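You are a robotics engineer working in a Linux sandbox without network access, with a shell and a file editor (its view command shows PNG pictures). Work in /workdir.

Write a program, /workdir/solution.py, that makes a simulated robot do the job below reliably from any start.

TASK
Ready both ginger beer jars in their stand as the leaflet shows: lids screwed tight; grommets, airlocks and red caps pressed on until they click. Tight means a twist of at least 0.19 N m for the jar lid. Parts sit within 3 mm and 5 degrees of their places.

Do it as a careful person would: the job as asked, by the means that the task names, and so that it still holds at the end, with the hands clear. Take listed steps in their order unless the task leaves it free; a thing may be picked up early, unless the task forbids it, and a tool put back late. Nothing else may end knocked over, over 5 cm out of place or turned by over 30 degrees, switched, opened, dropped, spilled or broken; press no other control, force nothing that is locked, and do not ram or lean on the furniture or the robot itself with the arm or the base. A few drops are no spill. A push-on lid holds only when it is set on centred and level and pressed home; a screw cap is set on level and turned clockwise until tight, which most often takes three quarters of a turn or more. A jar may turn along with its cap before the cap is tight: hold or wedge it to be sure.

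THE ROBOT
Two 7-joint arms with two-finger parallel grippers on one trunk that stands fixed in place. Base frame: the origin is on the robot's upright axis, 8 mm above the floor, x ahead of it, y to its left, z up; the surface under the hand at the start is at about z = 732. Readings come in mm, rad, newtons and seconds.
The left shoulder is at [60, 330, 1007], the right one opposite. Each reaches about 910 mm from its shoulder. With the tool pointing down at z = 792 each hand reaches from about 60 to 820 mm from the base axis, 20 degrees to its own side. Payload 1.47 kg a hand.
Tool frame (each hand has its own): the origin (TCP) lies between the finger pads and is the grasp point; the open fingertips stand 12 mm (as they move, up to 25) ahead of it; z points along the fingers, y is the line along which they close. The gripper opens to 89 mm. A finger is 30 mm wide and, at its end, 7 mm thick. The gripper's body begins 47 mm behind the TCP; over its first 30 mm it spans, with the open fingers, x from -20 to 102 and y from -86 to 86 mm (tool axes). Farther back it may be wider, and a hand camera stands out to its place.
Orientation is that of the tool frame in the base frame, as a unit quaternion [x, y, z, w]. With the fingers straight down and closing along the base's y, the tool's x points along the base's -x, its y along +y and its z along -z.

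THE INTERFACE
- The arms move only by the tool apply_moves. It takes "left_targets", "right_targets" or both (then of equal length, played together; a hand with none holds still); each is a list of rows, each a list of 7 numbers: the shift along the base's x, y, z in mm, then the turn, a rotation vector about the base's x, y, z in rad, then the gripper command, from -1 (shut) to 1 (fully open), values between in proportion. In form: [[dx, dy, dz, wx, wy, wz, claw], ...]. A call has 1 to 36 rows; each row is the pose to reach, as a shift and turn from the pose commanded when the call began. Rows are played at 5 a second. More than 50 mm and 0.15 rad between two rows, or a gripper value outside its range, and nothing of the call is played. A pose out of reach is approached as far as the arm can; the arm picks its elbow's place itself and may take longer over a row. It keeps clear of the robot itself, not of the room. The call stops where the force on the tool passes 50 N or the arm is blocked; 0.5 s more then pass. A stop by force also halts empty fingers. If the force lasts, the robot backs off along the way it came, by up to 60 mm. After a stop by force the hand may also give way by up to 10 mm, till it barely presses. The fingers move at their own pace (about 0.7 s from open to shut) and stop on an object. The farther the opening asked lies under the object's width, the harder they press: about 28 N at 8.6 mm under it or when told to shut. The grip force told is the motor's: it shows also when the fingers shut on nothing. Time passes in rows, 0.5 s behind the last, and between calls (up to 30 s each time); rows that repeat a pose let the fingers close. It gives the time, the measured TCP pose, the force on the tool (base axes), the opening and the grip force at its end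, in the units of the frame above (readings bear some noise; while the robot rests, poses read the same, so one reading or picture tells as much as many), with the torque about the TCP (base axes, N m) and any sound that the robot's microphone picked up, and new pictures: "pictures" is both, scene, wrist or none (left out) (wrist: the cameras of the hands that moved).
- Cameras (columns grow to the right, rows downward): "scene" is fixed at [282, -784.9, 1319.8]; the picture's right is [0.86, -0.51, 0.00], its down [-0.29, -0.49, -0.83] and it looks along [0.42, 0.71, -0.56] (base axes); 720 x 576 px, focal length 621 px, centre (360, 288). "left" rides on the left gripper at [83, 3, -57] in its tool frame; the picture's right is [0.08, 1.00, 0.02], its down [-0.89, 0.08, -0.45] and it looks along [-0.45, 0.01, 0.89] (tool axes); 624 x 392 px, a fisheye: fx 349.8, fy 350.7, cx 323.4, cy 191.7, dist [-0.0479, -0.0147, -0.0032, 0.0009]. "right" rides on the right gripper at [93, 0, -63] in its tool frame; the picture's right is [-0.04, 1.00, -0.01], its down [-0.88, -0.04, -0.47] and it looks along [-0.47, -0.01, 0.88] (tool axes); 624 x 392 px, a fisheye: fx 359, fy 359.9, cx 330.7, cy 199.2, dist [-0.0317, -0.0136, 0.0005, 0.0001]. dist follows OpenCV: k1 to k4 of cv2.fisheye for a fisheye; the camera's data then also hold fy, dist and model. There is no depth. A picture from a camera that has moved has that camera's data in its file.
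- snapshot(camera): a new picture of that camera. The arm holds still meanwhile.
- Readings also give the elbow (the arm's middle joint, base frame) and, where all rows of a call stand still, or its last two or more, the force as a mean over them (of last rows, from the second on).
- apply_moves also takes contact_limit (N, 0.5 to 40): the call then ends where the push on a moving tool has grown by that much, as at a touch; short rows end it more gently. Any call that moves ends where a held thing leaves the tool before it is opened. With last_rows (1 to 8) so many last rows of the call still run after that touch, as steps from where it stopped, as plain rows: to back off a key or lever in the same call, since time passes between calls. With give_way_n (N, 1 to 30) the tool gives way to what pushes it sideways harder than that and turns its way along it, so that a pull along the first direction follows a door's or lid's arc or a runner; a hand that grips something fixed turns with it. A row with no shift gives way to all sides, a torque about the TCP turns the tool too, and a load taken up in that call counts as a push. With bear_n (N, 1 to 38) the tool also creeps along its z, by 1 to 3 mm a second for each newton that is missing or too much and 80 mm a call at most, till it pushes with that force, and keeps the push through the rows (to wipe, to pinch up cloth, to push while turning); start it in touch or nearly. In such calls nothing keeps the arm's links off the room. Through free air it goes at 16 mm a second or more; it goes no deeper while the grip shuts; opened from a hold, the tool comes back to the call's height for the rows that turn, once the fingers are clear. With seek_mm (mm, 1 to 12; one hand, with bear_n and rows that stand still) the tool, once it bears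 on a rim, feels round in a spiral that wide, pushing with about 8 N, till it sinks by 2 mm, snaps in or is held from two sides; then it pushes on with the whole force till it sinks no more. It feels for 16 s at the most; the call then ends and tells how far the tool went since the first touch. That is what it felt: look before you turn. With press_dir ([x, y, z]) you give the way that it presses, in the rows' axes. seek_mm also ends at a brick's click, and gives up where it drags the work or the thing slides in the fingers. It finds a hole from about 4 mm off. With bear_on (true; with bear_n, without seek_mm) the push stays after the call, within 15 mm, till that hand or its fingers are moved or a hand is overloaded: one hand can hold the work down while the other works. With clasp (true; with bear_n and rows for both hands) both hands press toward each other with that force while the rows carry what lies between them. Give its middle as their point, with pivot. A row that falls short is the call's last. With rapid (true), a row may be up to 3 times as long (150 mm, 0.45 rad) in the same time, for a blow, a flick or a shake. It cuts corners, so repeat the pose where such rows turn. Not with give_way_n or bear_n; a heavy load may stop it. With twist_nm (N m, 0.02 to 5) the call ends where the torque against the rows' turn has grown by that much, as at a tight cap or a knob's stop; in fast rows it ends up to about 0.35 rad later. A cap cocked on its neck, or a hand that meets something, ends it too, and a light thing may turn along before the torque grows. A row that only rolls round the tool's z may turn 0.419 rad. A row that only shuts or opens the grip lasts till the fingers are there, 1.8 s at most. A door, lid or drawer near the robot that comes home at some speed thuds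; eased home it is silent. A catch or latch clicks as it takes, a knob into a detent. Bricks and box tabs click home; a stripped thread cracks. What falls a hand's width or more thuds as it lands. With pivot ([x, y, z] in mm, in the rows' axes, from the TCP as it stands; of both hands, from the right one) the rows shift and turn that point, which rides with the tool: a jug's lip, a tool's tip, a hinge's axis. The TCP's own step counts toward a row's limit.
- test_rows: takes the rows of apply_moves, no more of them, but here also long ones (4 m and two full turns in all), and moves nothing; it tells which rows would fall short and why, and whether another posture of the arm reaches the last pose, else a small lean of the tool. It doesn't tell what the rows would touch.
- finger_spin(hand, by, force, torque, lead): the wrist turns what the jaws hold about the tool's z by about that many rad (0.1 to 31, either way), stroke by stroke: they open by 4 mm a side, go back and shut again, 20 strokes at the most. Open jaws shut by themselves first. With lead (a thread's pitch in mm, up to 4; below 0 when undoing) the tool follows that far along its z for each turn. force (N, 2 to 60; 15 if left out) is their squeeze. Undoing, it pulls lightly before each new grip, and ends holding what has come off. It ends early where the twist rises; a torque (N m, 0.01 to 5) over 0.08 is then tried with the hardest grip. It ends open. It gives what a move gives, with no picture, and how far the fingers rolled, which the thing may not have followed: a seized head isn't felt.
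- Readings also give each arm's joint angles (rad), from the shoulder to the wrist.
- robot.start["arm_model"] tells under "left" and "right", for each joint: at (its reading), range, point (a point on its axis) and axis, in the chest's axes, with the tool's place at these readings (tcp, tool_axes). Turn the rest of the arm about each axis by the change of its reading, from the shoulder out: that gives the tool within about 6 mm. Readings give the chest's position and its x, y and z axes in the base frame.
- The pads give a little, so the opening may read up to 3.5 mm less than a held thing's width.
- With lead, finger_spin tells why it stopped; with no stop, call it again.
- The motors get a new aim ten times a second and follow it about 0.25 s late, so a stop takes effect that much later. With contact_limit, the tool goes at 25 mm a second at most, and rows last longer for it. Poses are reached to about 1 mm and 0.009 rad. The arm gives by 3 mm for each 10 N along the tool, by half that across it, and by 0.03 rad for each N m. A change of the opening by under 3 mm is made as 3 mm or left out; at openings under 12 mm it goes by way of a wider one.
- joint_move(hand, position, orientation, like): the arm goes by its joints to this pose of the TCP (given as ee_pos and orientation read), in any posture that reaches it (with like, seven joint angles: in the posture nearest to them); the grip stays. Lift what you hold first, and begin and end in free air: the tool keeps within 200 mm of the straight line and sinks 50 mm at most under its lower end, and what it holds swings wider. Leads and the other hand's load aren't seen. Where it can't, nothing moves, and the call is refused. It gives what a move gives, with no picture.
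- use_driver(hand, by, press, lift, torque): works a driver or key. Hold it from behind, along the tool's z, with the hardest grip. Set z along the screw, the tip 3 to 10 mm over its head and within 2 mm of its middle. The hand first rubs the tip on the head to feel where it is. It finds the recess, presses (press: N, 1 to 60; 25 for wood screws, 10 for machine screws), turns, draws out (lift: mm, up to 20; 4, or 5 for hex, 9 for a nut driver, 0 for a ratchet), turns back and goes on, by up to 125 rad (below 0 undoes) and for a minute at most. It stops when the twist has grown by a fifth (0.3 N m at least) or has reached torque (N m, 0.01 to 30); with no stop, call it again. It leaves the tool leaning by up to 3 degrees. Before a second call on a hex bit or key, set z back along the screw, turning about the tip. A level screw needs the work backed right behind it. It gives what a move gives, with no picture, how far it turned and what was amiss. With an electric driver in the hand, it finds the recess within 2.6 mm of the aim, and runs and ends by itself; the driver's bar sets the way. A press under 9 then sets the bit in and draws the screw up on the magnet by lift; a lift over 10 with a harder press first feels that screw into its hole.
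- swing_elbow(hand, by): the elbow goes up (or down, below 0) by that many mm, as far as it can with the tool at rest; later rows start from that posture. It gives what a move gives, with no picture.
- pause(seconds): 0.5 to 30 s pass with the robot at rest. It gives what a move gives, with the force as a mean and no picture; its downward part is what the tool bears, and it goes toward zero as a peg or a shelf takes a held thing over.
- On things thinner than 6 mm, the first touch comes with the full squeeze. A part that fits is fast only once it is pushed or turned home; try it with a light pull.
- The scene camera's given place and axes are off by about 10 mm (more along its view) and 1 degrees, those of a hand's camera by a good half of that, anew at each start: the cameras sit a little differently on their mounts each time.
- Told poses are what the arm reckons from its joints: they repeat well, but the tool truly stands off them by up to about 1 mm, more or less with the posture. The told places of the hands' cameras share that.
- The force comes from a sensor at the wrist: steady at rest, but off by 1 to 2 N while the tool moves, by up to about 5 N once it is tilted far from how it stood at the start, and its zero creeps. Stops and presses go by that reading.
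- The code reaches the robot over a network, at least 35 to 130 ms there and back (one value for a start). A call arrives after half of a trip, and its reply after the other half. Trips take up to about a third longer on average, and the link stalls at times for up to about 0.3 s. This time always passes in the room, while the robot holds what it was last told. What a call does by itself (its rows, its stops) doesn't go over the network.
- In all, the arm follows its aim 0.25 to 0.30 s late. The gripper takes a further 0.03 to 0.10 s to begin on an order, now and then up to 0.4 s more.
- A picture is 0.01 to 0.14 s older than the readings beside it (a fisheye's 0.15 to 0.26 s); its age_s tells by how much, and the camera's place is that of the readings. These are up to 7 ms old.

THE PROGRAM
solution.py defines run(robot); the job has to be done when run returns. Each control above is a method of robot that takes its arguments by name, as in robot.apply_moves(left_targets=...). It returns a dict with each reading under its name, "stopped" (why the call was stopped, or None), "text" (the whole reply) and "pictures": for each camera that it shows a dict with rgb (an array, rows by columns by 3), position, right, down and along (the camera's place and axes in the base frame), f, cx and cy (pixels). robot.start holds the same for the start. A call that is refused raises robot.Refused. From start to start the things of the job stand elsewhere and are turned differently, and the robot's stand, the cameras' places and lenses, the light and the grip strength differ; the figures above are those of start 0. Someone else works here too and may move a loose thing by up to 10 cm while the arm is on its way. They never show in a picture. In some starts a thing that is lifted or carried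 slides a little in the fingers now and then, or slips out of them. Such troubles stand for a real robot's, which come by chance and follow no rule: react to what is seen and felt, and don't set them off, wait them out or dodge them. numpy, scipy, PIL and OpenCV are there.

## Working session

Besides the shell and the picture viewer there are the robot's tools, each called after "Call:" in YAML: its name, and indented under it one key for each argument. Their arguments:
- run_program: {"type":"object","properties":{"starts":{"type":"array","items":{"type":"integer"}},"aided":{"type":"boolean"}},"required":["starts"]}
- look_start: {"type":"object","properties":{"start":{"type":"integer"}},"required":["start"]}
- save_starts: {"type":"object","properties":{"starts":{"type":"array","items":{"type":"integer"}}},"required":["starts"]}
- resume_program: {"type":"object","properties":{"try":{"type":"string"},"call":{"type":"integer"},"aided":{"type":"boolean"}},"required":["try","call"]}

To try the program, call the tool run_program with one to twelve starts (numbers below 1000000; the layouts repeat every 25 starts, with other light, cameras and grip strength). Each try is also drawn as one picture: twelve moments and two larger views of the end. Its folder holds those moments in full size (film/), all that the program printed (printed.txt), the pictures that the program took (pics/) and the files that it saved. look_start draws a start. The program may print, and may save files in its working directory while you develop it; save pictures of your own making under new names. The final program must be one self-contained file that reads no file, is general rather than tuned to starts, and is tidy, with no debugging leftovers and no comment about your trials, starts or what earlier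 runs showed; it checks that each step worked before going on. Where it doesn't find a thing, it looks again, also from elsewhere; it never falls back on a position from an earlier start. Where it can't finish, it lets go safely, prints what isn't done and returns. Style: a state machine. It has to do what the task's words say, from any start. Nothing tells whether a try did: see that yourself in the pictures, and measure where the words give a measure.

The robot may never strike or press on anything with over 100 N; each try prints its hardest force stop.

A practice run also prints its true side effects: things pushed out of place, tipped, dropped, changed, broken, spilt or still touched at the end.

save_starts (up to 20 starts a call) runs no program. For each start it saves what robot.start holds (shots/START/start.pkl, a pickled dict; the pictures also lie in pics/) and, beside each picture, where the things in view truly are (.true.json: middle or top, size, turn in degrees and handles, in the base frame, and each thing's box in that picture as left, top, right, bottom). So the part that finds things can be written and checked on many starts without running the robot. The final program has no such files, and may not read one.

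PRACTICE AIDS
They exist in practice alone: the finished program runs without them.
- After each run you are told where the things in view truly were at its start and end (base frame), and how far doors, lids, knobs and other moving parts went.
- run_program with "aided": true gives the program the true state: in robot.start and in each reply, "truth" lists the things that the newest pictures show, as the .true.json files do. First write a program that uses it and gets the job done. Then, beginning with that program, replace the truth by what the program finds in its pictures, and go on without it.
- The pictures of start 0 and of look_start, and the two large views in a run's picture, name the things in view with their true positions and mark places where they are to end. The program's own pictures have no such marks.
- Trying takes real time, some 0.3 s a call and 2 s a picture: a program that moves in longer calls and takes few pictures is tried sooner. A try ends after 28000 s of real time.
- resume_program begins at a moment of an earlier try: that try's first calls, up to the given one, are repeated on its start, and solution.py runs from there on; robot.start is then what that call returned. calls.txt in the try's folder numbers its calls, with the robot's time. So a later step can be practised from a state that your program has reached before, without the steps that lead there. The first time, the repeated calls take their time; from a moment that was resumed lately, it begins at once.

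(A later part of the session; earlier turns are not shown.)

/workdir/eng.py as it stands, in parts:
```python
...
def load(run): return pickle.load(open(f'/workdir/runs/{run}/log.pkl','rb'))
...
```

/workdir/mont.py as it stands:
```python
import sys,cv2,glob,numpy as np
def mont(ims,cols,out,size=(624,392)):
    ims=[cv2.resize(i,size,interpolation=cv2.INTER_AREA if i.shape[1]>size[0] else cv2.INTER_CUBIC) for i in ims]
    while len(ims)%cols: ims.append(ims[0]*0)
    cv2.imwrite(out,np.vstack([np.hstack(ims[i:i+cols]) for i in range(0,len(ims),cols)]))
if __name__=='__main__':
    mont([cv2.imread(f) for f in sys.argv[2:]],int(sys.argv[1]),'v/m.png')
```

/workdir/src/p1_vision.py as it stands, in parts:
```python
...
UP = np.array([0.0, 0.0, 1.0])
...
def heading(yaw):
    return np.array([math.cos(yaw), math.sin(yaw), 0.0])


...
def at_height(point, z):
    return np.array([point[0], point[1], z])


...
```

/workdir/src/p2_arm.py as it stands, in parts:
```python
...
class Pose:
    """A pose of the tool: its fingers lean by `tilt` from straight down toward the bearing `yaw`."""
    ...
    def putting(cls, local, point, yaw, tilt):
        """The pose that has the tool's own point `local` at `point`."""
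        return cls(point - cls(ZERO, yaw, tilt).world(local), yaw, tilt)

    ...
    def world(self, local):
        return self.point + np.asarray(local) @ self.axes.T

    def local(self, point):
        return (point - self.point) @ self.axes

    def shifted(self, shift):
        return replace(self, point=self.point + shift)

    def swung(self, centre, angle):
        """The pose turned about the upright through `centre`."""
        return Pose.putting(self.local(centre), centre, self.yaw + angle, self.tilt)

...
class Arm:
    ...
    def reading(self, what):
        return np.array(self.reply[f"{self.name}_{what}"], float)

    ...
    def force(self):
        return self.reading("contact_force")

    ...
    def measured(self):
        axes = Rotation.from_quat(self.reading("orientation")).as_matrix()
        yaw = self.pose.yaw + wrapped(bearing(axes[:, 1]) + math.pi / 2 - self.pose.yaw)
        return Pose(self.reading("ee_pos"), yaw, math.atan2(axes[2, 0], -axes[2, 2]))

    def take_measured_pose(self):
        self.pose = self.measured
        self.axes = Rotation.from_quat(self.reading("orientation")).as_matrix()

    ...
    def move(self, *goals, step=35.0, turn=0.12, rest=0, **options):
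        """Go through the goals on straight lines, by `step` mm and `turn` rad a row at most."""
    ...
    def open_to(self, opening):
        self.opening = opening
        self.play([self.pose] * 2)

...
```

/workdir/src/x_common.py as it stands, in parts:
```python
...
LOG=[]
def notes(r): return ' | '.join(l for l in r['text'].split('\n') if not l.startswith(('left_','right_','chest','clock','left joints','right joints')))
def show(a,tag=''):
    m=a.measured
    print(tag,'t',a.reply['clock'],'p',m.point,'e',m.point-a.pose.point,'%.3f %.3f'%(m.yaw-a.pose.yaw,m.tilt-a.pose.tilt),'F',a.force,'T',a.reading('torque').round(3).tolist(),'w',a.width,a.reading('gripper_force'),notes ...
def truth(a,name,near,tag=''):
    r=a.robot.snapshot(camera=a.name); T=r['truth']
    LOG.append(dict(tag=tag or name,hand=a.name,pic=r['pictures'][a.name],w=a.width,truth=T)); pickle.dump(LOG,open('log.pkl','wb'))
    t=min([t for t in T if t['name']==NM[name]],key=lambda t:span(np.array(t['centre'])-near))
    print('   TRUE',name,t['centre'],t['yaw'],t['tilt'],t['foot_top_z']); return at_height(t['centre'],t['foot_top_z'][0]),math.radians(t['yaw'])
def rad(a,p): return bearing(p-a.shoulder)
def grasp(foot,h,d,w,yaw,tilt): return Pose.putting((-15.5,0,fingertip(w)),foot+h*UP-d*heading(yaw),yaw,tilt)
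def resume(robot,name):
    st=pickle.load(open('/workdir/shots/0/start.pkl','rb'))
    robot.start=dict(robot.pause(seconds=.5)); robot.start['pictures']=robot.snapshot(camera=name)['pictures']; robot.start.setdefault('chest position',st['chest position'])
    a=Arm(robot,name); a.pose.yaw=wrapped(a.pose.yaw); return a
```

View /workdir/v/m.png

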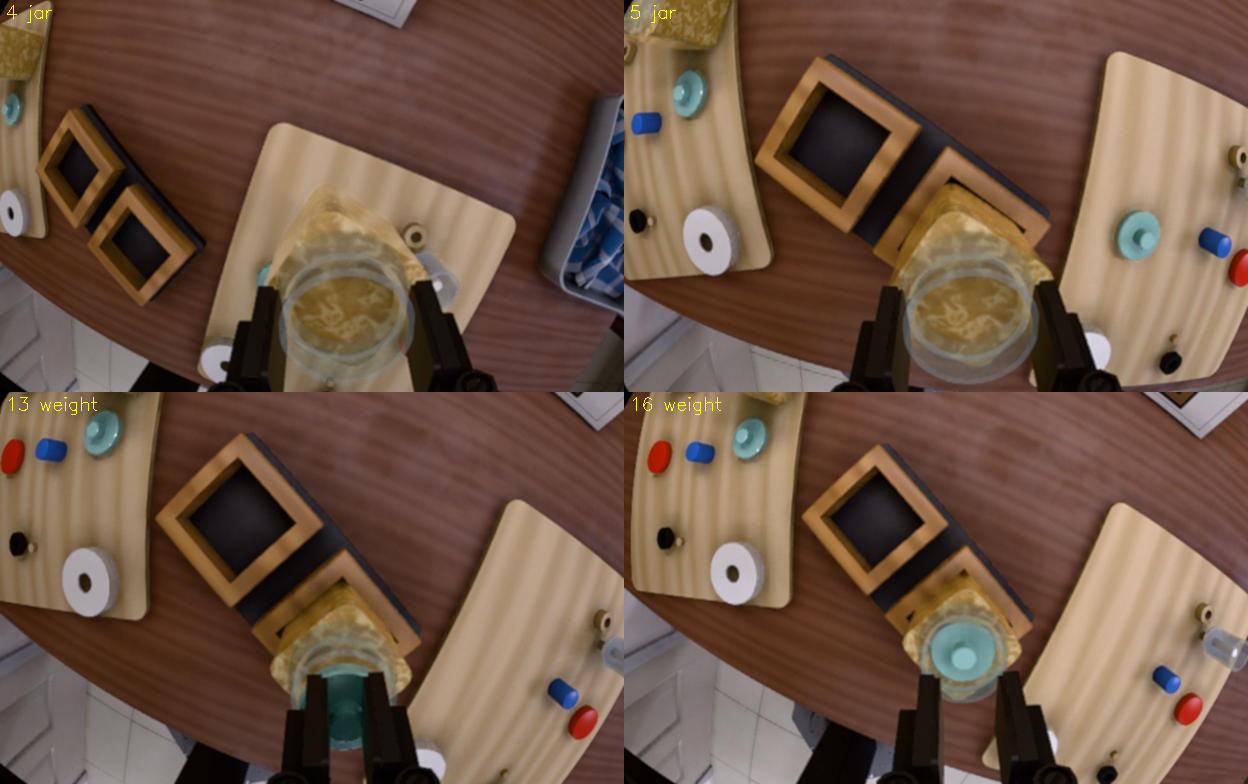

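```bash
cd /workdir && sed -i "s/'chest','clock')/'chest','clock','left joints','right joints')/" src/x_common.py && cat > src/x.py <<'E'
def run(robot):
    sys.stdout=open('out.txt','w',buffering=1)
    a=resume(robot,'right'); s=.963; z0=741.6; pk=np.array([626,-189,745.2]); th=.3
    w=np.array([514,-280,z0]); g=grasp(w,1.5,12,54,rad(a,w),th); a.opening=72
    a.move(g.shifted(130*UP),g.shifted(30*UP),rest=2); truth(a,'lid',w)
    a.move(g,step=5,contact_limit=6); show(a,'down'); a.open_to(0); show(a,'shut'); truth(a,'lid',w); loc=g.local(w)
    y=rad(a,pk); p=Pose.putting(loc,pk+110*s*UP,y+.5,th)
    a.move(g.shifted(130*UP),p.shifted(20*UP),p.shifted(4*UP),step=20,rest=2); show(a,'over'); truth(a,'lid',pk)
    a.move(p.shifted(-20*UP),step=1,contact_limit=5); show(a,'on'); truth(a,'lid',pk)
    for k in range(12):
        c=a.pose.world(loc)
        st=a.move(a.pose.swung(c,y-.5-a.pose.yaw),turn=.06,bear_n=6,press_dir=[0,0,-1],twist_nm=.25); show(a,'turn'); a.take_measured_pose(); truth(a,'lid',pk)
        if st: break
        a.open_to(66); a.move(a.pose.swung(c,y+.5-a.pose.yaw)); a.open_to(0); show(a,'regrip')
    a.reply=robot.pause(seconds=.5); show(a,'pause'); truth(a,'stand',pk); truth(a,'jar',pk)
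    for k in range(3):
        a.move(a.pose.swung(c,-.015)); show(a,'more')
    truth(a,'stand',pk); truth(a,'lid',pk)
    a.open_to(70); a.move(a.pose.shifted(40*UP),rest=2); truth(a,'lid',pk)
E
cat src/p1_vision.py src/p2_arm.py src/x_common.py src/x.py > solution.py
```

```text
(no output)
```

Call:
resume_program:
  try: "007_start0"
  call: 61
  aided: true

```text
start 0: the program ran to its end; ended at 155 s after 49 calls; force stops 0; side effects: the hand isn't clear of gb lid1; picture: runs/008_start0/film.png
truly, at the start (base frame, mm): jar stand middle [655.0, -149.0, 750.0], turned -128.0 degrees; starter jar middle [805.0, 20.0, 794.0], turned -14.0 degrees; glass weight middle [739.0, 27.0, 752.0], turned 129.0 degrees; airlock float middle [723.0, 80.0, 756.0], turned 165.0 degrees; starter jar middle [684.0, -360.0, 794.0], turned 63.0 degrees; glass weight middle [614.0, -321.0, 752.0], turned -72.0 degrees; airlock float middle [604.0, -400.0, 756.0], turned -65.0 degrees; jar lid middle [619.0, 14.0, 749.0], turned -66.0 degrees; grommet middle [635.0, 119.0, 749.0], turned 131.0 degrees; airlock middle [805.0, 156.0, 774.0], turned -41.0 degrees; dust cap middle [719.0, 158.0, 748.0], turned -160.0 degrees; jar lid middle [514.0, -280.0, 749.0], turned 158.0 degrees; grommet middle [483.0, -384.0, 749.0], turned 2.0 degrees; airlock middle [652.0, -440.0, 774.0], turned 130.0 degrees; dust cap middle [570.0, -459.0, 748.0], turned -70.0 degrees; parts board middle [590.0, -387.0, 743.0], turned -102.0 degrees
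truly, at the end (base frame, mm): jar stand middle [656.0, -149.0, 750.0], turned -127.0 degrees; starter jar middle [805.0, 20.0, 794.0], turned -14.0 degrees; glass weight middle [739.0, 27.0, 752.0], turned 129.0 degrees; airlock float middle [723.0, 80.0, 756.0], turned 165.0 degrees; starter jar middle [625.0, -189.0, 798.0], turned 50.0 degrees; glass weight middle [626.0, -188.0, 835.0], turned -65.0 degrees; airlock float middle [604.0, -400.0, 756.0], turned -65.0 degrees; jar lid middle [619.0, 14.0, 749.0], turned -66.0 degrees; grommet middle [635.0, 119.0, 749.0], turned 131.0 degrees; airlock middle [805.0, 156.0, 774.0], turned -41.0 degrees; dust cap middle [719.0, 158.0, 748.0], turned -160.0 degrees; jar lid middle [625.0, -189.0, 849.0], turned -94.0 degrees; grommet middle [483.0, -384.0, 749.0], turned 2.0 degrees; airlock middle [652.0, -440.0, 774.0], turned 130.0 degrees; dust cap middle [570.0, -459.0, 748.0], turned -70.0 degrees; parts board middle [590.0, -387.0, 743.0], turned -102.0 degrees
```

```bash
cd /workdir && cat $(ls -d runs/* | tail -1)/out.txt
```

```text
   TRUE lid [514.0, -280.0, 749.0] 158.0 0 [742.0, 757.0]
down t 88.5 p [ 511.2 -280.3  767.1] e [0.28 0.04 0.34] 0.000 0.004 F [-0.2  0.4 -0.3] T [-0.06, -0.04, -0.01] w 72.4 0.1 
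shut t 90.0 p [ 510.9 -280.2  767.5] e [-0.02  0.14  0.74] 0.000 0.004 F [-0.4  0.4 -0.1] T [-0.06, -0.05, 0.0] w 54.0 27.6 
   TRUE lid [513.0, -280.0, 749.0] 158.0 0 [742.0, 757.0]
over t 94.4 p [ 623.6 -191.1  880.4] e [-0.12 -0.    0.11] -0.000 -0.002 F [-0.3  0.4 -0.3] T [-0.06, -0.05, -0.01] w 54.0 27.1 
   TRUE lid [625.0, -190.0, 862.0] -166.0 0 [854.0, 870.0]
on t 97.6 p [ 623.3 -191.2  870. ] e [0. 0. 0.] 0.000 0.000 F [0.1 0.4 0. ] T [-0.04, -0.04, -0.01] w 54.0 27.9 stopped in row 12 (right hand): the force on the tool changed by as much as was asked; the commanded pose now lies on the row's line, as far along as the tool got
   TRUE lid [625.0, -189.0, 852.0] -166.0 0 [844.0, 859.0]
turn t 101.8 p [ 623.4 -188.3  869.3] e [ 0.82  0.02 -0.7 ] 0.005 0.001 F [-2.6  0.5  5.9] T [-0.11, 0.11, 0.03] w 54.0 27.6 
   TRUE lid [626.0, -189.0, 851.0] 137.0 0 [843.0, 859.0]
regrip t 107.6 p [ 623.8 -190.3  865.6] e [ 0.08  0.2  -3.7 ] -0.008 0.001 F [ 0.4  0.  -0.3] T [-0.06, -0.04, -0.02] w 54.4 27.5 
turn t 111.6 p [ 623.2 -187.7  865. ] e [ 0.2  -0.11 -4.3 ] -0.002 0.005 F [-1.  -0.5  4.2] T [-0.14, 0.08, 0.04] w 54.4 27.9 
   TRUE lid [626.0, -189.0, 850.0] 81.0 0 [843.0, 858.0]
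regrip t 117.0 p [ 623.6 -190.5  862. ] e [-0.33 -0.11 -3.  ] 0.001 -0.006 F [ 0.3  0.2 -0.4] T [-0.03, -0.02, -0.02] w 54.8 27.9 
turn t 121.1 p [ 623.1 -188.   861.1] e [-0.07 -0.63 -3.9 ] -0.002 -0.001 F [-1.2 -1.   6.2] T [-0.13, 0.05, 0.03] w 54.8 27.9 
   TRUE lid [626.0, -189.0, 850.0] 23.0 0 [842.0, 858.0]
regrip t 127.1 p [ 624.5 -189.9  857.8] e [ 0.07  0.9  -3.3 ] 0.001 -0.007 F [ 0.4  0.2 -0.6] T [-0.04, -0.02, -0.02] w 54.4 28.3 
turn t 131.1 p [ 624.1 -187.8  857.3] e [ 0.42 -0.01 -3.8 ] -0.002 0.000 F [-1.6 -1.8  5. ] T [0.05, 0.02, 0.03] w 54.4 27.5 
   TRUE lid [626.0, -188.0, 849.0] -34.0 0 [841.0, 857.0]
regrip t 136.9 p [ 623.9 -189.9  853.7] e [-0.77  0.55 -3.6 ] -0.001 -0.005 F [ 0.1 -0.1 -0.3] T [-0.01, -0.03, -0.03] w 53.2 28.0 
turn t 141.4 p [ 623.4 -188.4  853.1] e [-0.52 -0.97 -4.2 ] 0.003 -0.005 F [-3.2 -1.8  7. ] T [-0.1, 0.11, 0.03] w 53.2 27.5 
   TRUE lid [626.0, -189.0, 849.0] -91.0 0 [841.0, 856.0]
regrip t 146.7 p [ 624.2 -189.8  850.1] e [-1.    1.61 -3.  ] 0.003 -0.001 F [-0.3  0.5 -0.2] T [-0.06, -0.04, -0.03] w 54.0 27.7 
turn t 147.7 p [ 624.1 -189.5  850.1] e [0. 0. 0.] 0.000 0.000 F [-0.8  1.  -0.2] T [-0.05, -0.07, -0.01] w 54.0 27.4 stopped in row 2 (right hand): the torque grew by the amount asked; the commanded pose is now the measured one
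   TRUE lid [625.0, -188.0, 849.0] -92.0 0 [841.0, 856.0]
pause t 149.0 p [ 624.1 -189.5  850.1] e [0. 0. 0.] 0.000 0.000 F [-0.5  1.3 -0.1] T [-0.04, -0.07, -0.01] w 54.0 27.6 
   TRUE stand [656.0, -149.0, 750.0] -127.0 0 [732.0, 768.0]
   TRUE jar [625.0, -188.0, 798.0] 52.0 0 [745.0, 851.0]
more t 150.2 p [ 624.3 -189.7  850.1] e [ 0.2  -0.25  0.  ] 0.002 -0.001 F [ 0.1  0.6 -0.1] T [-0.06, -0.05, 0.01] w 54.0 27.1 
more t 151.1 p [ 624.2 -189.7  850.1] e [ 0.1 -0.3  0. ] -0.000 -0.002 F [ 0.2 -0.1 -0.1] T [-0.03, -0.02, 0.04] w 54.0 28.2 
more t 151.9 p [ 624.2 -189.8  850.1] e [ 0.11 -0.45  0.  ] 0.008 -0.003 F [ 0.3 -0.2 -0.3] T [-0.02, -0.01, 0.12] w 54.0 27.4 
   TRUE stand [656.0, -149.0, 750.0] -127.0 0 [732.0, 768.0]
   TRUE lid [625.0, -189.0, 849.0] -94.0 0 [841.0, 856.0]
   TRUE lid [625.0, -189.0, 849.0] -94.0 0 [841.0, 856.0]
```

```bash
cd /workdir && tail -2 runs/008_start0/calls.txt; cat > src/x.py <<'E'
def run(robot):
    sys.stdout=open('out.txt','w',buffering=1)
    a=resume(robot,'right'); s=.963; z0=741.6; pk=np.array([625.2,-188.7,745.2]); th=.3; y=rad(a,pk)
    a.move(a.pose.shifted(50*UP))
    for name,xy,h,d,wd,top in (('grommet',(483,-384),7,8,23,115.4),('airlock',(652,-440),50,13,31,125),('float',(604,-400),22,8,19,173),('cap',(570,-459),2,10,37,173)):
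        w=np.array([*xy,z0]); g=grasp(w,h*s,d,wd,rad(a,w),th); a.opening=wd+16
        a.move(g.shifted(190*UP),g.shifted(30*UP),rest=2); a.take_measured_pose(); truth(a,name,w)
        a.move(g,step=5,contact_limit=6); a.open_to(0); show(a,'shut'); truth(a,name,w); loc=g.local(w)
        p=Pose.putting(loc,pk+top*s*UP,y,th)
        a.move(g.shifted(190*UP),p.shifted(20*UP),p.shifted(4*UP),step=25,rest=2); f,_=truth(a,name,pk); p=p.shifted(at_height(pk-f,0)); a.move(p.shifted(4*UP)); print(p.point)
        a.move(p.shifted(-25*UP),step=1,contact_limit=3); show(a,'on'); truth(a,name,pk)
        if name!='float':
            for k in range(30):
                a.move(a.pose.shifted(-1.5*UP)); print('  ',(a.pose.point-p.point)[2].round(1),(a.measured.point-p.point),a.force,notes(a.reply))
                if a.force[2]>30: break
            truth(a,name,pk); a.move(a.measured); show(a,'relax')
        a.open_to(wd+6); show(a,'open'); a.move(a.pose.shifted(45*UP),step=10,rest=2); truth(a,name,pk); a.move(replace(a.pose,point=at_height(a.pose.point,980)))
    a.move(Pose(np.array([500,-250,930.]),.4,.8),rest=2); truth(a,'cap',pk)
E
cat src/p1_vision.py src/p2_arm.py src/x_common.py src/x.py > solution.py
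```

```text
109 154.9 s apply_moves
110 155.1 s snapshot
```

Call:
resume_program:
  try: "008_start0"
  call: 110
  aided: true

```text
start 0: the program ran to its end; ended at 303 s after 128 calls; force stops 0; side effects: none; picture: runs/009_start0/film.png
truly, at the start (base frame, mm): jar stand middle [655.0, -149.0, 750.0], turned -128.0 degrees; starter jar middle [805.0, 20.0, 794.0], turned -14.0 degrees; glass weight middle [739.0, 27.0, 752.0], turned 129.0 degrees; airlock float middle [723.0, 80.0, 756.0], turned 165.0 degrees; starter jar middle [684.0, -360.0, 794.0], turned 63.0 degrees; glass weight middle [614.0, -321.0, 752.0], turned -72.0 degrees; airlock float middle [604.0, -400.0, 756.0], turned -65.0 degrees; jar lid middle [619.0, 14.0, 749.0], turned -66.0 degrees; grommet middle [635.0, 119.0, 749.0], turned 131.0 degrees; airlock middle [805.0, 156.0, 774.0], turned -41.0 degrees; dust cap middle [719.0, 158.0, 748.0], turned -160.0 degrees; jar lid middle [514.0, -280.0, 749.0], turned 158.0 degrees; grommet middle [483.0, -384.0, 749.0], turned 2.0 degrees; airlock middle [652.0, -440.0, 774.0], turned 130.0 degrees; dust cap middle [570.0, -459.0, 748.0], turned -70.0 degrees; parts board middle [590.0, -387.0, 743.0], turned -102.0 degrees
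truly, at the end (base frame, mm): jar stand middle [656.0, -149.0, 750.0], turned -127.0 degrees; starter jar middle [805.0, 20.0, 794.0], turned -14.0 degrees; glass weight middle [739.0, 27.0, 752.0], turned 129.0 degrees; airlock float middle [723.0, 80.0, 756.0], turned 165.0 degrees; starter jar middle [627.0, -189.0, 798.0], turned 53.0 degrees; glass weight middle [627.0, -188.0, 835.0], turned -63.0 degrees; airlock float middle [627.0, -190.0, 898.0], turned -41.0 degrees; jar lid middle [619.0, 14.0, 749.0], turned -66.0 degrees; grommet middle [635.0, 119.0, 749.0], turned 131.0 degrees; airlock middle [805.0, 156.0, 774.0], turned -41.0 degrees; dust cap middle [719.0, 158.0, 748.0], turned -160.0 degrees; jar lid middle [627.0, -189.0, 849.0], turned -93.0 degrees; grommet middle [627.0, -189.0, 858.0], turned 35.0 degrees; airlock middle [627.0, -189.0, 884.0], turned 153.0 degrees; dust cap middle [627.0, -189.0, 914.0], turned -39.0 degrees; parts board middle [590.0, -387.0, 743.0], turned -102.0 degrees
```

```bash
cd /workdir && cat $(ls -d runs/* | tail -1)/out.txt | cut -c1-190
```

```text
   TRUE grommet [483.0, -384.0, 749.0] 2.0 0 [742.0, 756.0]
shut t 164.7 p [ 483.  -384.   774.9] e [-0.05  0.01  0.14] 0.001 -0.000 F [-0.1  0.2  1.4] T [-0.09, 0.01, -0.02] w 12.8 27.8 
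   TRUE grommet [483.0, -384.0, 749.0] 12.0 1 [741.0, 756.0]
   TRUE grommet [625.0, -188.0, 867.0] 35.0 0 [860.0, 875.0]
[ 625.45 -189.39  889.49]
on t 173.6 p [ 626.  -188.7  885.6] e [0. 0. 0.] 0.000 0.000 F [0.  0.3 0.5] T [-0.06, 0.0, -0.01] w 21.6 27.8 stopped in row 11 (right hand): the force on the tool changed by as much as was
   TRUE grommet [626.0, -189.0, 859.0] 35.0 0 [852.0, 866.0]
   -5.4 [ 0.45  0.79 -3.99] [-1.6  0.6  3.5] 
   -6.9 [ 0.35  0.69 -4.09] [-0.6  0.9  4.2] 
   -8.4 [ 0.55  0.79 -4.09] [-2.6  0.   6.3] 
   -9.9 [ 0.45  0.79 -4.19] [-3.1  0.4  8.7] 
   -11.4 [ 0.55  0.79 -4.19] [-3.8  0.3 10.4] 
   -12.9 [ 0.65  0.79 -4.19] [-5.4 -0.1 13.5] 
   -14.4 [ 0.65  0.89 -4.19] [-6.1 -0.2 15. ] 
   -15.9 [ 0.95  0.99 -4.19] [-7.5 -0.4 18. ] 
   -17.4 [ 1.35  1.19 -4.19] [-8.3 -0.4 19.6] 
   -18.9 [ 1.35  1.29 -4.29] [-7.7 -0.6 21.8] 
   -20.4 [ 1.35  1.29 -4.59] [-8.8 -1.4 23.3] heard: snap
   -21.9 [ 1.55  1.59 -4.59] [-11.5  -1.1  26. ] 
   -23.4 [ 1.25  1.39 -4.69] [-10.5  -1.   27. ] 
   -24.9 [ 1.35  1.39 -4.79] [-12.6  -1.9  30.4] 
   TRUE grommet [627.0, -188.0, 858.0] 36.0 1 [851.0, 866.0]
relax t 186.8 p [ 625.6 -188.5  884.4] e [-1.2 -0.5 -0.3] 0.001 -0.002 F [-0.6  0.1  0.9] T [-0.03, 0.2, -0.01] w 21.6 27.8 
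open t 188.1 p [ 626.1 -188.6  884.7] e [-0.7 -0.6  0. ] 0.002 -0.004 F [0.  0.5 0.3] T [-0.02, 0.01, 0.0] w 28.8 0.2 
   TRUE grommet [626.0, -189.0, 858.0] 36.0 0 [851.0, 865.0]
   TRUE airlock [652.0, -440.0, 774.0] 130.0 0 [742.0, 807.0]
shut t 198.8 p [ 647.1 -439.2  816.7] e [-0.13 -0.09  0.83] 0.003 -0.004 F [0.2 0.5 0.3] T [-0.08, 0.07, -0.01] w 30.4 27.7 
   TRUE airlock [652.0, -440.0, 774.0] 130.0 1 [741.0, 807.0]
   TRUE airlock [625.0, -189.0, 902.0] 155.0 1 [869.0, 935.0]
[ 620.69 -189.58  939.85]
on t 209.7 p [ 621.2 -189.7  928.3] e [0. 0. 0.] 0.000 0.000 F [0.  0.3 0.5] T [-0.03, 0.03, 0.01] w 30.4 27.4 stopped in row 20 (right hand): the force on the tool changed by as much as was
   TRUE airlock [626.0, -189.0, 886.0] 154.0 1 [853.0, 919.0]
   -13.0 [  0.11   0.18 -11.65] [-0.1 -0.1  3.3] 
   -14.5 [  0.51   0.28 -11.65] [-0.5  0.   4.5] 
   -16.0 [  0.91   0.38 -11.75] [-1.2 -0.3  6.2] 
   -17.5 [  0.71   0.18 -11.75] [-0.5 -0.2  8.5] 
   -19.0 [  1.01   0.28 -11.85] [-1.4 -0.9 10.1] 
   -20.5 [  1.21   0.28 -11.75] [-2.  -0.3 12.4] 
   -22.0 [  1.51   0.28 -11.85] [-2.6 -0.4 13.9] 
   -23.5 [  2.51   0.08 -12.25] [-2.9 -0.5 16. ] 
   -25.0 [  3.21   0.38 -12.55] [-2.1 -0.7 16.6] 
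   -26.5 [  3.31   0.38 -12.75] [-1.1 -0.6 17.7] 
   -28.0 [  3.71   0.48 -12.95] [-1.2 -0.9 19. ] 
   -29.5 [  4.11   0.58 -12.95] [-2.3 -0.9 20.7] 
   -31.0 [  4.01   0.88 -13.35] [-4.9 -1.3 23.5] heard: snap
   -32.5 [  3.91   0.88 -13.75] [-4.4 -1.1 24.5] 
   -34.0 [  4.11   1.08 -13.75] [-5.6 -1.6 26.7] 
   -35.5 [  4.21   0.98 -13.75] [-6.7 -1.1 29.6] 
   -37.0 [  4.31   1.08 -13.75] [-7.2 -1.2 30.9] 
   TRUE airlock [629.0, -188.0, 885.0] 152.0 4 [851.0, 919.0]
relax t 225.7 p [ 624.6 -188.3  926.2] e [-0.4  0.2  0.1] -0.000 0.002 F [0.2 0.  0.6] T [-0.1, -0.02, -0.01] w 30.0 27.5 
open t 227.0 p [ 624.5 -188.2  926.1] e [-0.5  0.3  0. ] -0.000 0.006 F [ 0.4  0.5 -0.1] T [-0.07, 0.05, -0.01] w 37.2 0.0 
   TRUE airlock [626.0, -189.0, 884.0] 152.0 0 [852.0, 917.0]
   TRUE float [604.0, -400.0, 756.0] -65.0 0 [742.0, 770.0]
shut t 237.0 p [ 604.9 -399.7  788.8] e [ 0.86  0.31 -0.44] 0.001 -0.004 F [0.3 0.4 0. ] T [-0.07, 0.03, -0.01] w 19.2 27.7 
   TRUE float [604.0, -400.0, 756.0] -65.0 0 [742.0, 770.0]
   TRUE float [625.0, -188.0, 931.0] -44.0 0 [916.0, 945.0]
[ 625.44 -189.39  959.44]
on t 247.7 p [ 625.8 -189.2  945.8] e [0. 0. 0.] 0.000 0.000 F [0.  0.6 0.6] T [-0.1, 0.03, -0.02] w 19.2 27.6 stopped in row 21 (right hand): the force on the tool changed by as much as was
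   TRUE float [625.0, -189.0, 913.0] -44.0 0 [898.0, 927.0]
open t 249.5 p [ 625.9 -189.2  945.9] e [0.1 0.  0.1] -0.001 -0.005 F [0.1 0.4 0. ] T [-0.06, 0.02, -0.01] w 25.2 0.0 
   TRUE float [625.0, -190.0, 898.0] -43.0 0 [884.0, 912.0]
   TRUE cap [570.0, -459.0, 748.0] -70.0 0 [742.0, 754.0]
shut t 259.5 p [ 568.1 -458.6  769.8] e [-0.22 -0.02  0.56] -0.003 0.001 F [0.1 0.4 0.1] T [-0.05, 0.02, 0.0] w 36.4 27.8 
   TRUE cap [570.0, -459.0, 748.0] -70.0 0 [742.0, 754.0]
   TRUE cap [626.0, -189.0, 921.0] -42.0 0 [915.0, 927.0]
[ 622.72 -188.82  939.44]
on t 268.6 p [ 623.6 -188.5  937.6] e [0. 0. 0.] 0.000 0.000 F [0.8 0.1 0.7] T [-0.08, 0.01, -0.01] w 36.4 28.0 stopped in row 10 (right hand): the force on the tool changed by as much as wa
   TRUE cap [625.0, -188.0, 915.0] -42.0 0 [909.0, 922.0]
   -3.3 [ 1.18  0.22 -1.84] [ 0.6 -0.2  2.3] 
   -4.8 [ 0.78  0.12 -1.94] [1.2 0.1 4.4] 
   -6.3 [ 0.88  0.02 -1.94] [ 1.2 -0.2  5.9] 
   -7.8 [ 1.38  0.22 -2.04] [-0.3 -0.2  8.7] 
   -9.3 [ 1.38 -0.18 -1.94] [-0.4 -0.2  9.9] 
   -10.8 [ 1.88 -0.18 -2.04] [-1.5 -0.5 12.8] 
   -12.3 [ 2.28  0.12 -2.04] [-2.5 -0.6 14.2] 
   -13.8 [ 2.38  0.32 -2.04] [-2.9 -1.2 16.6] 
   -15.3 [ 2.78  0.62 -2.04] [-3.1 -1.2 17.7] 
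   -16.8 [ 2.68  0.32 -2.14] [-4.3 -0.6 20.4] 
   -18.3 [ 2.68  0.22 -2.04] [-4.5 -0.8 21.5] 
   -19.8 [ 3.28  0.62 -3.24] [-4.4 -0.7 21.5] 
   -21.3 [ 3.58  0.62 -5.54] [-4.4 -0.8 21.5] 
   -22.8 [ 3.48  0.62 -5.64] [-4.  -1.3 22.7] 
   -24.3 [ 3.68  0.22 -8.74] [-2.3 -0.7 19.9] 
   -25.8 [ 3.78  0.22 -8.84] [-3.3 -1.  22.4] 
   -27.3 [ 3.98  0.22 -8.94] [-4.3 -1.3 23.7] 
   -28.8 [  4.28   0.62 -12.94] [-2.3 -0.9 20.8] 
   -30.3 [  4.28   0.52 -12.94] [-2.3 -0.3 22. ] 
   -31.8 [  4.48   0.42 -13.94] [-2.5 -0.4 23.3] 
   -33.3 [  4.68   0.52 -14.94] [-2.7 -0.2 23.1] 
   -34.8 [  4.38   0.42 -17.04] [-1.6 -0.9 23.2] heard: snap
   -36.3 [  4.58   0.12 -18.54] [-2.2 -0.6 23.3] 
   -37.8 [  4.68   0.62 -19.84] [-2.3 -0.5 23.3] 
   -39.3 [  4.58   0.72 -21.04] [-1.3 -1.  23.5] 
   -40.8 [  4.88   0.72 -23.14] [-1.3 -0.9 23.4] 
   -42.3 [  5.08   0.72 -24.04] [-1.7 -1.2 23.6] 
   -43.8 [  4.98   0.92 -26.24] [-1.3 -0.8 23.3] 
   -45.3 [  5.38   0.82 -26.84] [-1.5 -1.  23.5] 
   -46.8 [  5.28   0.92 -28.84] [-1.4 -0.9 23.4] 
   TRUE cap [627.0, -188.0, 914.0] -38.0 0 [908.0, 920.0]
relax t 295.6 p [ 627.5 -188.   910.7] e [-0.5 -0.1  0.1] -0.002 0.002 F [1.1 0.2 0.6] T [-0.01, -0.06, -0.01] w 35.6 28.1 
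open t 297.3 p [ 627.6 -188.   910.7] e [-0.4 -0.1  0.1] -0.002 -0.000 F [ 0.1  0.1 -0.1] T [-0.02, 0.01, 0.0] w 42.8 0.0 
   TRUE cap [627.0, -189.0, 914.0] -39.0 0 [908.0, 920.0]
   TRUE cap [627.0, -189.0, 914.0] -39.0 0 [908.0, 920.0]
```

```bash
cd /workdir && cat > vc.py <<'E'
import sys,pickle,glob,cv2
from mont import mont
run=sorted(glob.glob('runs/%s*'%sys.argv[1]))[-1]
L=pickle.load(open(run+'/log.pkl','rb')); idx=[int(i) for i in sys.argv[2:]] or range(len(L))
ims=[]
for i in idx:
    im=L[i]['pic']['rgb'][172:,235:455,::-1].copy(); cv2.putText(im,f"{i} {L[i].get('tag','')}",(5,14),0,.45,(0,255,255),1); ims.append(im)
mont(ims,5,'v/m.png',(264,264)); print(len(L))
E
python vc.py 009 0 1 2 3 5 6 7 8 9 11 12 13 14 15 16 17 18 19 20 22
cat > src/x.py <<'E'
def run(robot):
    sys.stdout=open('out.txt','w',buffering=1)
    a=resume(robot,'right'); s=.963; z0=741.6; c=np.array([625.2,-188.7,840.8]); th=.3; y=rad(a,c)
    g=grasp(c,1.5,12,54,y+.3,th); a.opening=66
    a.move(g,step=8,rest=2); show(a,'at'); a.open_to(0); show(a,'shut')
    a.move(g.shifted(-5*UP-1.5*heading(y))); show(a,'push')
    for k in range(26):
        a.move(a.pose.swung(c-1.5*heading(y),-.015 if k<10 else -.03)); m=a.measured
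        print('%.3f %.3f'%(a.pose.yaw-g.yaw,m.yaw-g.yaw),a.force,a.reading('torque'),'%.2f'%(a.reading('torque')+np.cross(m.point-c,a.force)/1000)[2],a.width,notes(a.reply))
        if k%5==4: truth(a,'stand',c); truth(a,'lid',c); truth(a,'jar',c)
    a.open_to(70); a.move(a.pose.shifted(90*UP),rest=2); truth(a,'lid',c)
E
cat src/p1_vision.py src/p2_arm.py src/x_common.py src/x.py > solution.py
```

```text
24
```

View /workdir/v/m.png

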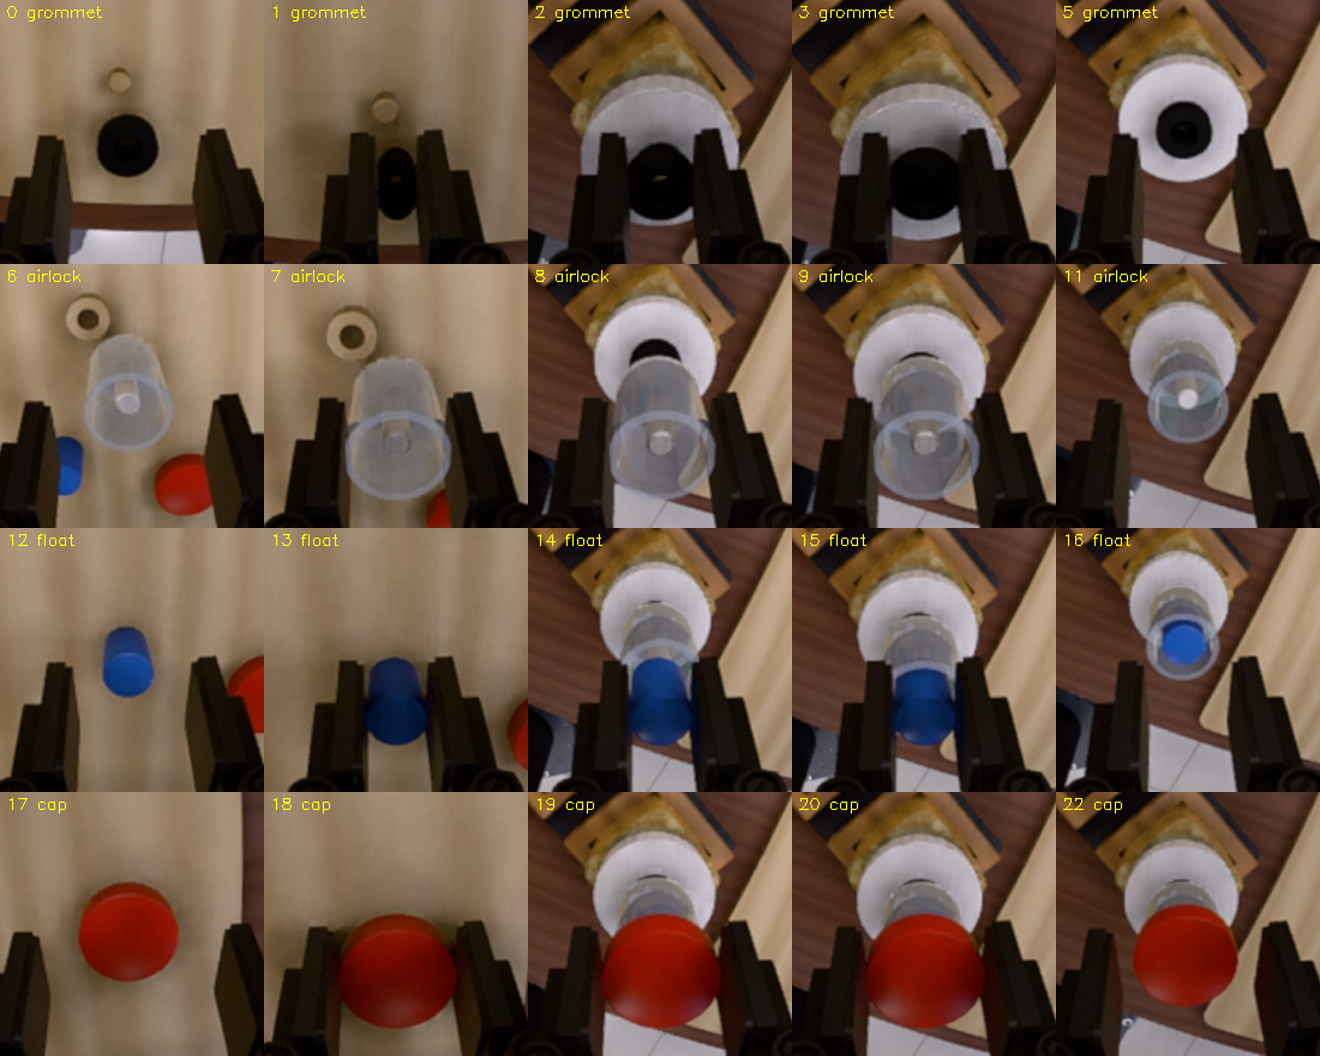

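Call:
resume_program:
  try: "008_start0"
  call: 110
  aided: true

```text
start 0: the program ran to its end; ended at 190 s after 49 calls; force stops 0; side effects: none; picture: runs/010_start0/film.png
truly, at the start (base frame, mm): jar stand middle [655.0, -149.0, 750.0], turned -128.0 degrees; starter jar middle [805.0, 20.0, 794.0], turned -14.0 degrees; glass weight middle [739.0, 27.0, 752.0], turned 129.0 degrees; airlock float middle [723.0, 80.0, 756.0], turned 165.0 degrees; starter jar middle [684.0, -360.0, 794.0], turned 63.0 degrees; glass weight middle [614.0, -321.0, 752.0], turned -72.0 degrees; airlock float middle [604.0, -400.0, 756.0], turned -65.0 degrees; jar lid middle [619.0, 14.0, 749.0], turned -66.0 degrees; grommet middle [635.0, 119.0, 749.0], turned 131.0 degrees; airlock middle [805.0, 156.0, 774.0], turned -41.0 degrees; dust cap middle [719.0, 158.0, 748.0], turned -160.0 degrees; jar lid middle [514.0, -280.0, 749.0], turned 158.0 degrees; grommet middle [483.0, -384.0, 749.0], turned 2.0 degrees; airlock middle [652.0, -440.0, 774.0], turned 130.0 degrees; dust cap middle [570.0, -459.0, 748.0], turned -70.0 degrees; parts board middle [590.0, -387.0, 743.0], turned -102.0 degrees
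truly, at the end (base frame, mm): jar stand middle [656.0, -149.0, 750.0], turned -127.0 degrees; starter jar middle [805.0, 20.0, 794.0], turned -14.0 degrees; glass weight middle [739.0, 27.0, 752.0], turned 129.0 degrees; airlock float middle [723.0, 80.0, 756.0], turned 165.0 degrees; starter jar middle [626.0, -189.0, 798.0], turned 50.0 degrees; glass weight middle [626.0, -188.0, 835.0], turned -65.0 degrees; airlock float middle [604.0, -400.0, 756.0], turned -65.0 degrees; jar lid middle [619.0, 14.0, 749.0], turned -66.0 degrees; grommet middle [635.0, 119.0, 749.0], turned 131.0 degrees; airlock middle [805.0, 156.0, 774.0], turned -41.0 degrees; dust cap middle [719.0, 158.0, 748.0], turned -160.0 degrees; jar lid middle [626.0, -189.0, 848.0], turned -130.0 degrees; grommet middle [483.0, -384.0, 749.0], turned 2.0 degrees; airlock middle [652.0, -440.0, 774.0], turned 130.0 degrees; dust cap middle [570.0, -459.0, 748.0], turned -70.0 degrees; parts board middle [590.0, -387.0, 743.0], turned -102.0 degrees
```

```bash
cd /workdir && cat $(ls -d runs/* | tail -1)/out.txt | cut -c1-190
```

```text
at t 158.2 p [ 622.9 -190.9  865.5] e [ 0.35 -0.6  -0.46] -0.002 -0.000 F [-0.2  0.5 -0.1] T [-0.07, -0.04, -0.03] w 66.0 0.0 
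shut t 160.0 p [ 622.7 -190.5  865.8] e [ 0.15 -0.2  -0.16] -0.001 0.002 F [-0.3  0.5 -0.1] T [-0.07, -0.04, -0.01] w 54.4 27.7 
push t 160.9 p [ 622.6 -190.5  865.8] e [1.5  0.17 4.84] -0.001 0.006 F [-1.1  0.6  6.6] T [-0.09, 0.07, -0.02] w 54.4 27.5 
-0.015 -0.012 [-0.6  0.3  5.9] [0.08 0.03 0.02] 0.02 54.4 
-0.030 -0.023 [-0.4  0.5  6.2] [0.07 0.03 0.02] 0.02 54.4 
-0.045 -0.043 [-0.6  0.3  6.3] [0.08 0.   0.02] 0.02 54.4 
-0.060 -0.058 [-1.   0.2  6.1] [-0.07 -0.19  0.02] 0.02 54.4 
-0.075 -0.077 [-1.   0.1  6.1] [-0.04 -0.14  0.02] 0.02 54.4 
   TRUE stand [656.0, -149.0, 750.0] -127.0 0 [732.0, 768.0]
   TRUE lid [626.0, -189.0, 849.0] -98.0 0 [841.0, 856.0]
   TRUE jar [626.0, -189.0, 798.0] 50.0 0 [745.0, 851.0]
-0.090 -0.089 [-1.4  0.3  6.1] [-0.08 -0.17 -0.03] -0.03 54.4 
-0.105 -0.104 [-1.5  0.5  6.4] [-0.05 -0.13  0.03] 0.03 54.4 
-0.120 -0.119 [-1.1  0.6  5.8] [-0.07 -0.17  0.03] 0.03 54.4 
-0.135 -0.135 [-1.5  0.3  6.4] [-0.24 -0.08  0.03] 0.03 54.4 
-0.150 -0.149 [-1.5  0.1  6.5] [-0.29 -0.09  0.03] 0.03 54.4 
   TRUE stand [656.0, -149.0, 750.0] -127.0 0 [732.0, 768.0]
   TRUE lid [626.0, -189.0, 849.0] -103.0 0 [841.0, 856.0]
   TRUE jar [626.0, -189.0, 798.0] 50.0 0 [745.0, 851.0]
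-0.180 -0.176 [-1.5  0.7  6.6] [-0.3  -0.07  0.02] 0.02 54.4 
-0.210 -0.203 [-1.3  0.7  6.8] [-0.33 -0.06  0.03] 0.03 54.4 
-0.240 -0.238 [-1.7  0.1  7. ] [-0.27 -0.1   0.04] 0.04 54.4 
-0.270 -0.266 [-1.9  0.5  7. ] [-0.29 -0.09  0.03] 0.03 54.4 
-0.300 -0.297 [-2.   0.3  7.5] [-0.33 -0.06  0.03] 0.03 54.4 
   TRUE stand [656.0, -149.0, 750.0] -127.0 0 [732.0, 768.0]
   TRUE lid [626.0, -189.0, 848.0] -112.0 0 [841.0, 856.0]
   TRUE jar [626.0, -189.0, 798.0] 50.0 0 [745.0, 851.0]
-0.330 -0.321 [-1.9  0.3  7.4] [-0.23 -0.04  0.04] 0.04 54.4 
-0.360 -0.358 [-1.9  0.1  7.3] [-0.25 -0.05  0.05] 0.05 54.4 
-0.390 -0.382 [-1.9  0.2  7.1] [-0.26 -0.06  0.03] 0.03 54.4 
-0.420 -0.417 [-1.7  0.2  6.5] [-0.14 -0.09  0.03] 0.03 54.4 
-0.450 -0.445 [-1.6  0.1  7.1] [-0.24 -0.04  0.03] 0.03 54.4 
   TRUE stand [656.0, -149.0, 750.0] -127.0 0 [732.0, 768.0]
   TRUE lid [626.0, -189.0, 848.0] -120.0 0 [840.0, 856.0]
   TRUE jar [626.0, -189.0, 798.0] 50.0 0 [745.0, 851.0]
-0.480 -0.476 [-1.3  0.6  6.4] [-0.06 -0.04  0.03] 0.03 54.4 
-0.510 -0.504 [-1.5  0.2  7.8] [-0.28 -0.02  0.03] 0.03 54.4 
-0.540 -0.536 [-1.2  0.3  7.3] [-0.32 -0.04  0.03] 0.03 54.4 
-0.570 -0.568 [-1.2  0.   7.6] [-0.3  -0.05  0.04] 0.04 54.4 
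-0.600 -0.597 [-1.5  0.3  7.7] [-0.3  -0.04  0.05] 0.05 54.4 
   TRUE stand [656.0, -149.0, 750.0] -127.0 0 [732.0, 768.0]
   TRUE lid [626.0, -189.0, 848.0] -129.0 0 [840.0, 856.0]
   TRUE jar [626.0, -189.0, 798.0] 50.0 0 [745.0, 851.0]
-0.630 -0.624 [-0.4  0.7  5.7] [-0.29 -0.06  0.04] 0.04 54.4 
   TRUE lid [626.0, -189.0, 848.0] -130.0 0 [840.0, 856.0]
```

```bash
cd /workdir && cat > src/x.py <<'E'
def run(robot):
    sys.stdout=open('out.txt','w',buffering=1)
    a=resume(robot,'right'); s=.963; z0=741.6; c=np.array([625.8,-188.9,840.5]); th=.3; y=rad(a,c)
    g=grasp(c,1.5,12,54,y+.4,th); a.opening=66; n=0
    for stroke in range(8):
        a.move(g,step=8,rest=1); a.open_to(0)
        a.move(g.shifted(-4*UP-1*heading(y)))
        for k in range(20):
            a.move(g.swung(c,-.04*(k+1)).shifted(-4*UP-1*heading(y))); m=a.measured; T=(a.reading('torque')+np.cross(m.point-c,a.force)/1000)[2]
            if T>.06 or k==19 or notes(a.reply): print('%.3f %.3f'%(a.pose.yaw-g.yaw,m.yaw-g.yaw),a.force,a.reading('torque'),'%.2f'%T,a.width,notes(a.reply))
            if T>.15:
                n+=1; truth(a,'lid',c); print([(t['name'],t['yaw']) for t in LOG[-1]['truth'] if t['name'] in('jar stand','starter jar')])
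            if n>9: break
        a.move(a.pose.shifted(4*UP)); a.open_to(66); truth(a,'lid',c)
        if n>9: break
    a.move(a.pose.shifted(90*UP),rest=2); truth(a,'lid',c)
E
cat src/p1_vision.py src/p2_arm.py src/x_common.py src/x.py > solution.py; tail -1 runs/010_start0/calls.txt
```

```text
159 189.9 s snapshot
```

Call:
resume_program:
  try: "008_start0"
  call: 110
  aided: true

```text
start 0: the program ran to its end; ended at 271 s after 131 calls; force stops 0; side effects: none; picture: runs/011_start0/film.png
truly, at the start (base frame, mm): jar stand middle [655.0, -149.0, 750.0], turned -128.0 degrees; starter jar middle [805.0, 20.0, 794.0], turned -14.0 degrees; glass weight middle [739.0, 27.0, 752.0], turned 129.0 degrees; airlock float middle [723.0, 80.0, 756.0], turned 165.0 degrees; starter jar middle [684.0, -360.0, 794.0], turned 63.0 degrees; glass weight middle [614.0, -321.0, 752.0], turned -72.0 degrees; airlock float middle [604.0, -400.0, 756.0], turned -65.0 degrees; jar lid middle [619.0, 14.0, 749.0], turned -66.0 degrees; grommet middle [635.0, 119.0, 749.0], turned 131.0 degrees; airlock middle [805.0, 156.0, 774.0], turned -41.0 degrees; dust cap middle [719.0, 158.0, 748.0], turned -160.0 degrees; jar lid middle [514.0, -280.0, 749.0], turned 158.0 degrees; grommet middle [483.0, -384.0, 749.0], turned 2.0 degrees; airlock middle [652.0, -440.0, 774.0], turned 130.0 degrees; dust cap middle [570.0, -459.0, 748.0], turned -70.0 degrees; parts board middle [590.0, -387.0, 743.0], turned -102.0 degrees
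truly, at the end (base frame, mm): jar stand middle [657.0, -149.0, 750.0], turned -128.0 degrees; starter jar middle [805.0, 20.0, 794.0], turned -14.0 degrees; glass weight middle [739.0, 27.0, 752.0], turned 129.0 degrees; airlock float middle [723.0, 80.0, 756.0], turned 165.0 degrees; starter jar middle [626.0, -189.0, 798.0], turned 50.0 degrees; glass weight middle [626.0, -189.0, 835.0], turned -65.0 degrees; airlock float middle [604.0, -400.0, 756.0], turned -65.0 degrees; jar lid middle [619.0, 14.0, 749.0], turned -66.0 degrees; grommet middle [635.0, 119.0, 749.0], turned 131.0 degrees; airlock middle [805.0, 156.0, 774.0], turned -41.0 degrees; dust cap middle [719.0, 158.0, 748.0], turned -160.0 degrees; jar lid middle [626.0, -189.0, 847.0], turned 69.0 degrees; grommet middle [483.0, -384.0, 749.0], turned 2.0 degrees; airlock middle [652.0, -440.0, 774.0], turned 130.0 degrees; dust cap middle [570.0, -459.0, 748.0], turned -70.0 degrees; parts board middle [590.0, -387.0, 743.0], turned -102.0 degrees
```

```bash
cd /workdir && cat $(ls -d runs/* | tail -1)/out.txt | cut -c1-190
```

```text
-0.800 -0.796 [-1.5  0.8  4.1] [-0.14  0.04  0.04] 0.04 54.4 
   TRUE lid [625.0, -189.0, 848.0] -140.0 0 [840.0, 856.0]
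-0.800 -0.794 [-1.4  1.2  7.2] [-0.12  0.17  0.04] 0.04 54.0 
   TRUE lid [626.0, -189.0, 848.0] 174.0 0 [840.0, 855.0]
-0.800 -0.790 [-0.8  1.2  5.3] [-0.23  0.08  0.03] 0.03 54.8 
   TRUE lid [626.0, -189.0, 847.0] 129.0 0 [839.0, 855.0]
-0.560 -0.558 [-0.8  1.   5.8] [-0.32 -0.01  0.07] 0.07 54.8 
-0.600 -0.591 [-0.7  0.8  5.3] [-0.28 -0.05  0.08] 0.08 54.8 
-0.640 -0.633 [-0.1  1.   5.1] [-0.34  0.01  0.11] 0.11 54.8 
-0.680 -0.669 [-0.2  0.6  5. ] [-0.28 -0.04  0.15] 0.15 54.8 
-0.720 -0.712 [-0.6  0.5  5.4] [-0.26 -0.03  0.16] 0.16 54.8 
   TRUE lid [627.0, -190.0, 847.0] 88.0 1 [839.0, 856.0]
[('jar stand', -127.0), ('starter jar', -14.0), ('starter jar', 51.0)]
-0.760 -0.748 [-0.8  0.4  6.1] [-0.39  0.08  0.19] 0.19 54.8 
   TRUE lid [627.0, -190.0, 847.0] 86.0 1 [839.0, 856.0]
[('jar stand', -127.0), ('starter jar', -14.0), ('starter jar', 51.0)]
-0.800 -0.789 [0.1 0.3 3.7] [-0.19 -0.02  0.23] 0.23 54.8 
   TRUE lid [627.0, -190.0, 847.0] 83.0 1 [839.0, 856.0]
[('jar stand', -127.0), ('starter jar', -14.0), ('starter jar', 51.0)]
   TRUE lid [625.0, -189.0, 847.0] 84.0 0 [839.0, 854.0]
-0.040 -0.025 [-2.1  1.   5.5] [-0.08  0.11  0.26] 0.25 54.4 
   TRUE lid [626.0, -189.0, 847.0] 82.0 0 [839.0, 855.0]
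[('jar stand', -127.0), ('starter jar', -14.0), ('starter jar', 51.0)]
-0.080 -0.061 [-2.4  1.2  5.3] [-0.06  0.14  0.29] 0.28 54.4 
   TRUE lid [626.0, -189.0, 847.0] 80.0 0 [839.0, 855.0]
[('jar stand', -127.0), ('starter jar', -14.0), ('starter jar', 51.0)]
-0.120 -0.103 [-2.   1.1  5.3] [-0.1   0.09  0.3 ] 0.29 54.4 
   TRUE lid [626.0, -189.0, 847.0] 77.0 0 [839.0, 855.0]
[('jar stand', -127.0), ('starter jar', -14.0), ('starter jar', 51.0)]
-0.160 -0.141 [-2.2  0.9  5.2] [-0.12  0.1   0.34] 0.33 54.4 
   TRUE lid [626.0, -189.0, 847.0] 75.0 0 [839.0, 855.0]
[('jar stand', -127.0), ('starter jar', -14.0), ('starter jar', 50.0)]
-0.200 -0.179 [-2.7  1.3  5.5] [-0.28 -0.07  0.34] 0.33 54.4 
   TRUE lid [626.0, -189.0, 847.0] 73.0 0 [839.0, 855.0]
[('jar stand', -127.0), ('starter jar', -14.0), ('starter jar', 50.0)]
-0.240 -0.224 [-2.9  1.1  5.6] [-0.25 -0.07  0.35] 0.34 54.4 
   TRUE lid [626.0, -189.0, 847.0] 70.0 0 [839.0, 855.0]
[('jar stand', -127.0), ('starter jar', -14.0), ('starter jar', 50.0)]
-0.280 -0.259 [-2.5  1.1  5.4] [-0.16 -0.02  0.52] 0.51 54.4 
   TRUE lid [626.0, -189.0, 847.0] 69.0 0 [839.0, 855.0]
[('jar stand', -128.0), ('starter jar', -14.0), ('starter jar', 50.0)]
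   TRUE lid [626.0, -189.0, 847.0] 69.0 0 [839.0, 854.0]
   TRUE lid [626.0, -189.0, 847.0] 69.0 0 [839.0, 854.0]
```

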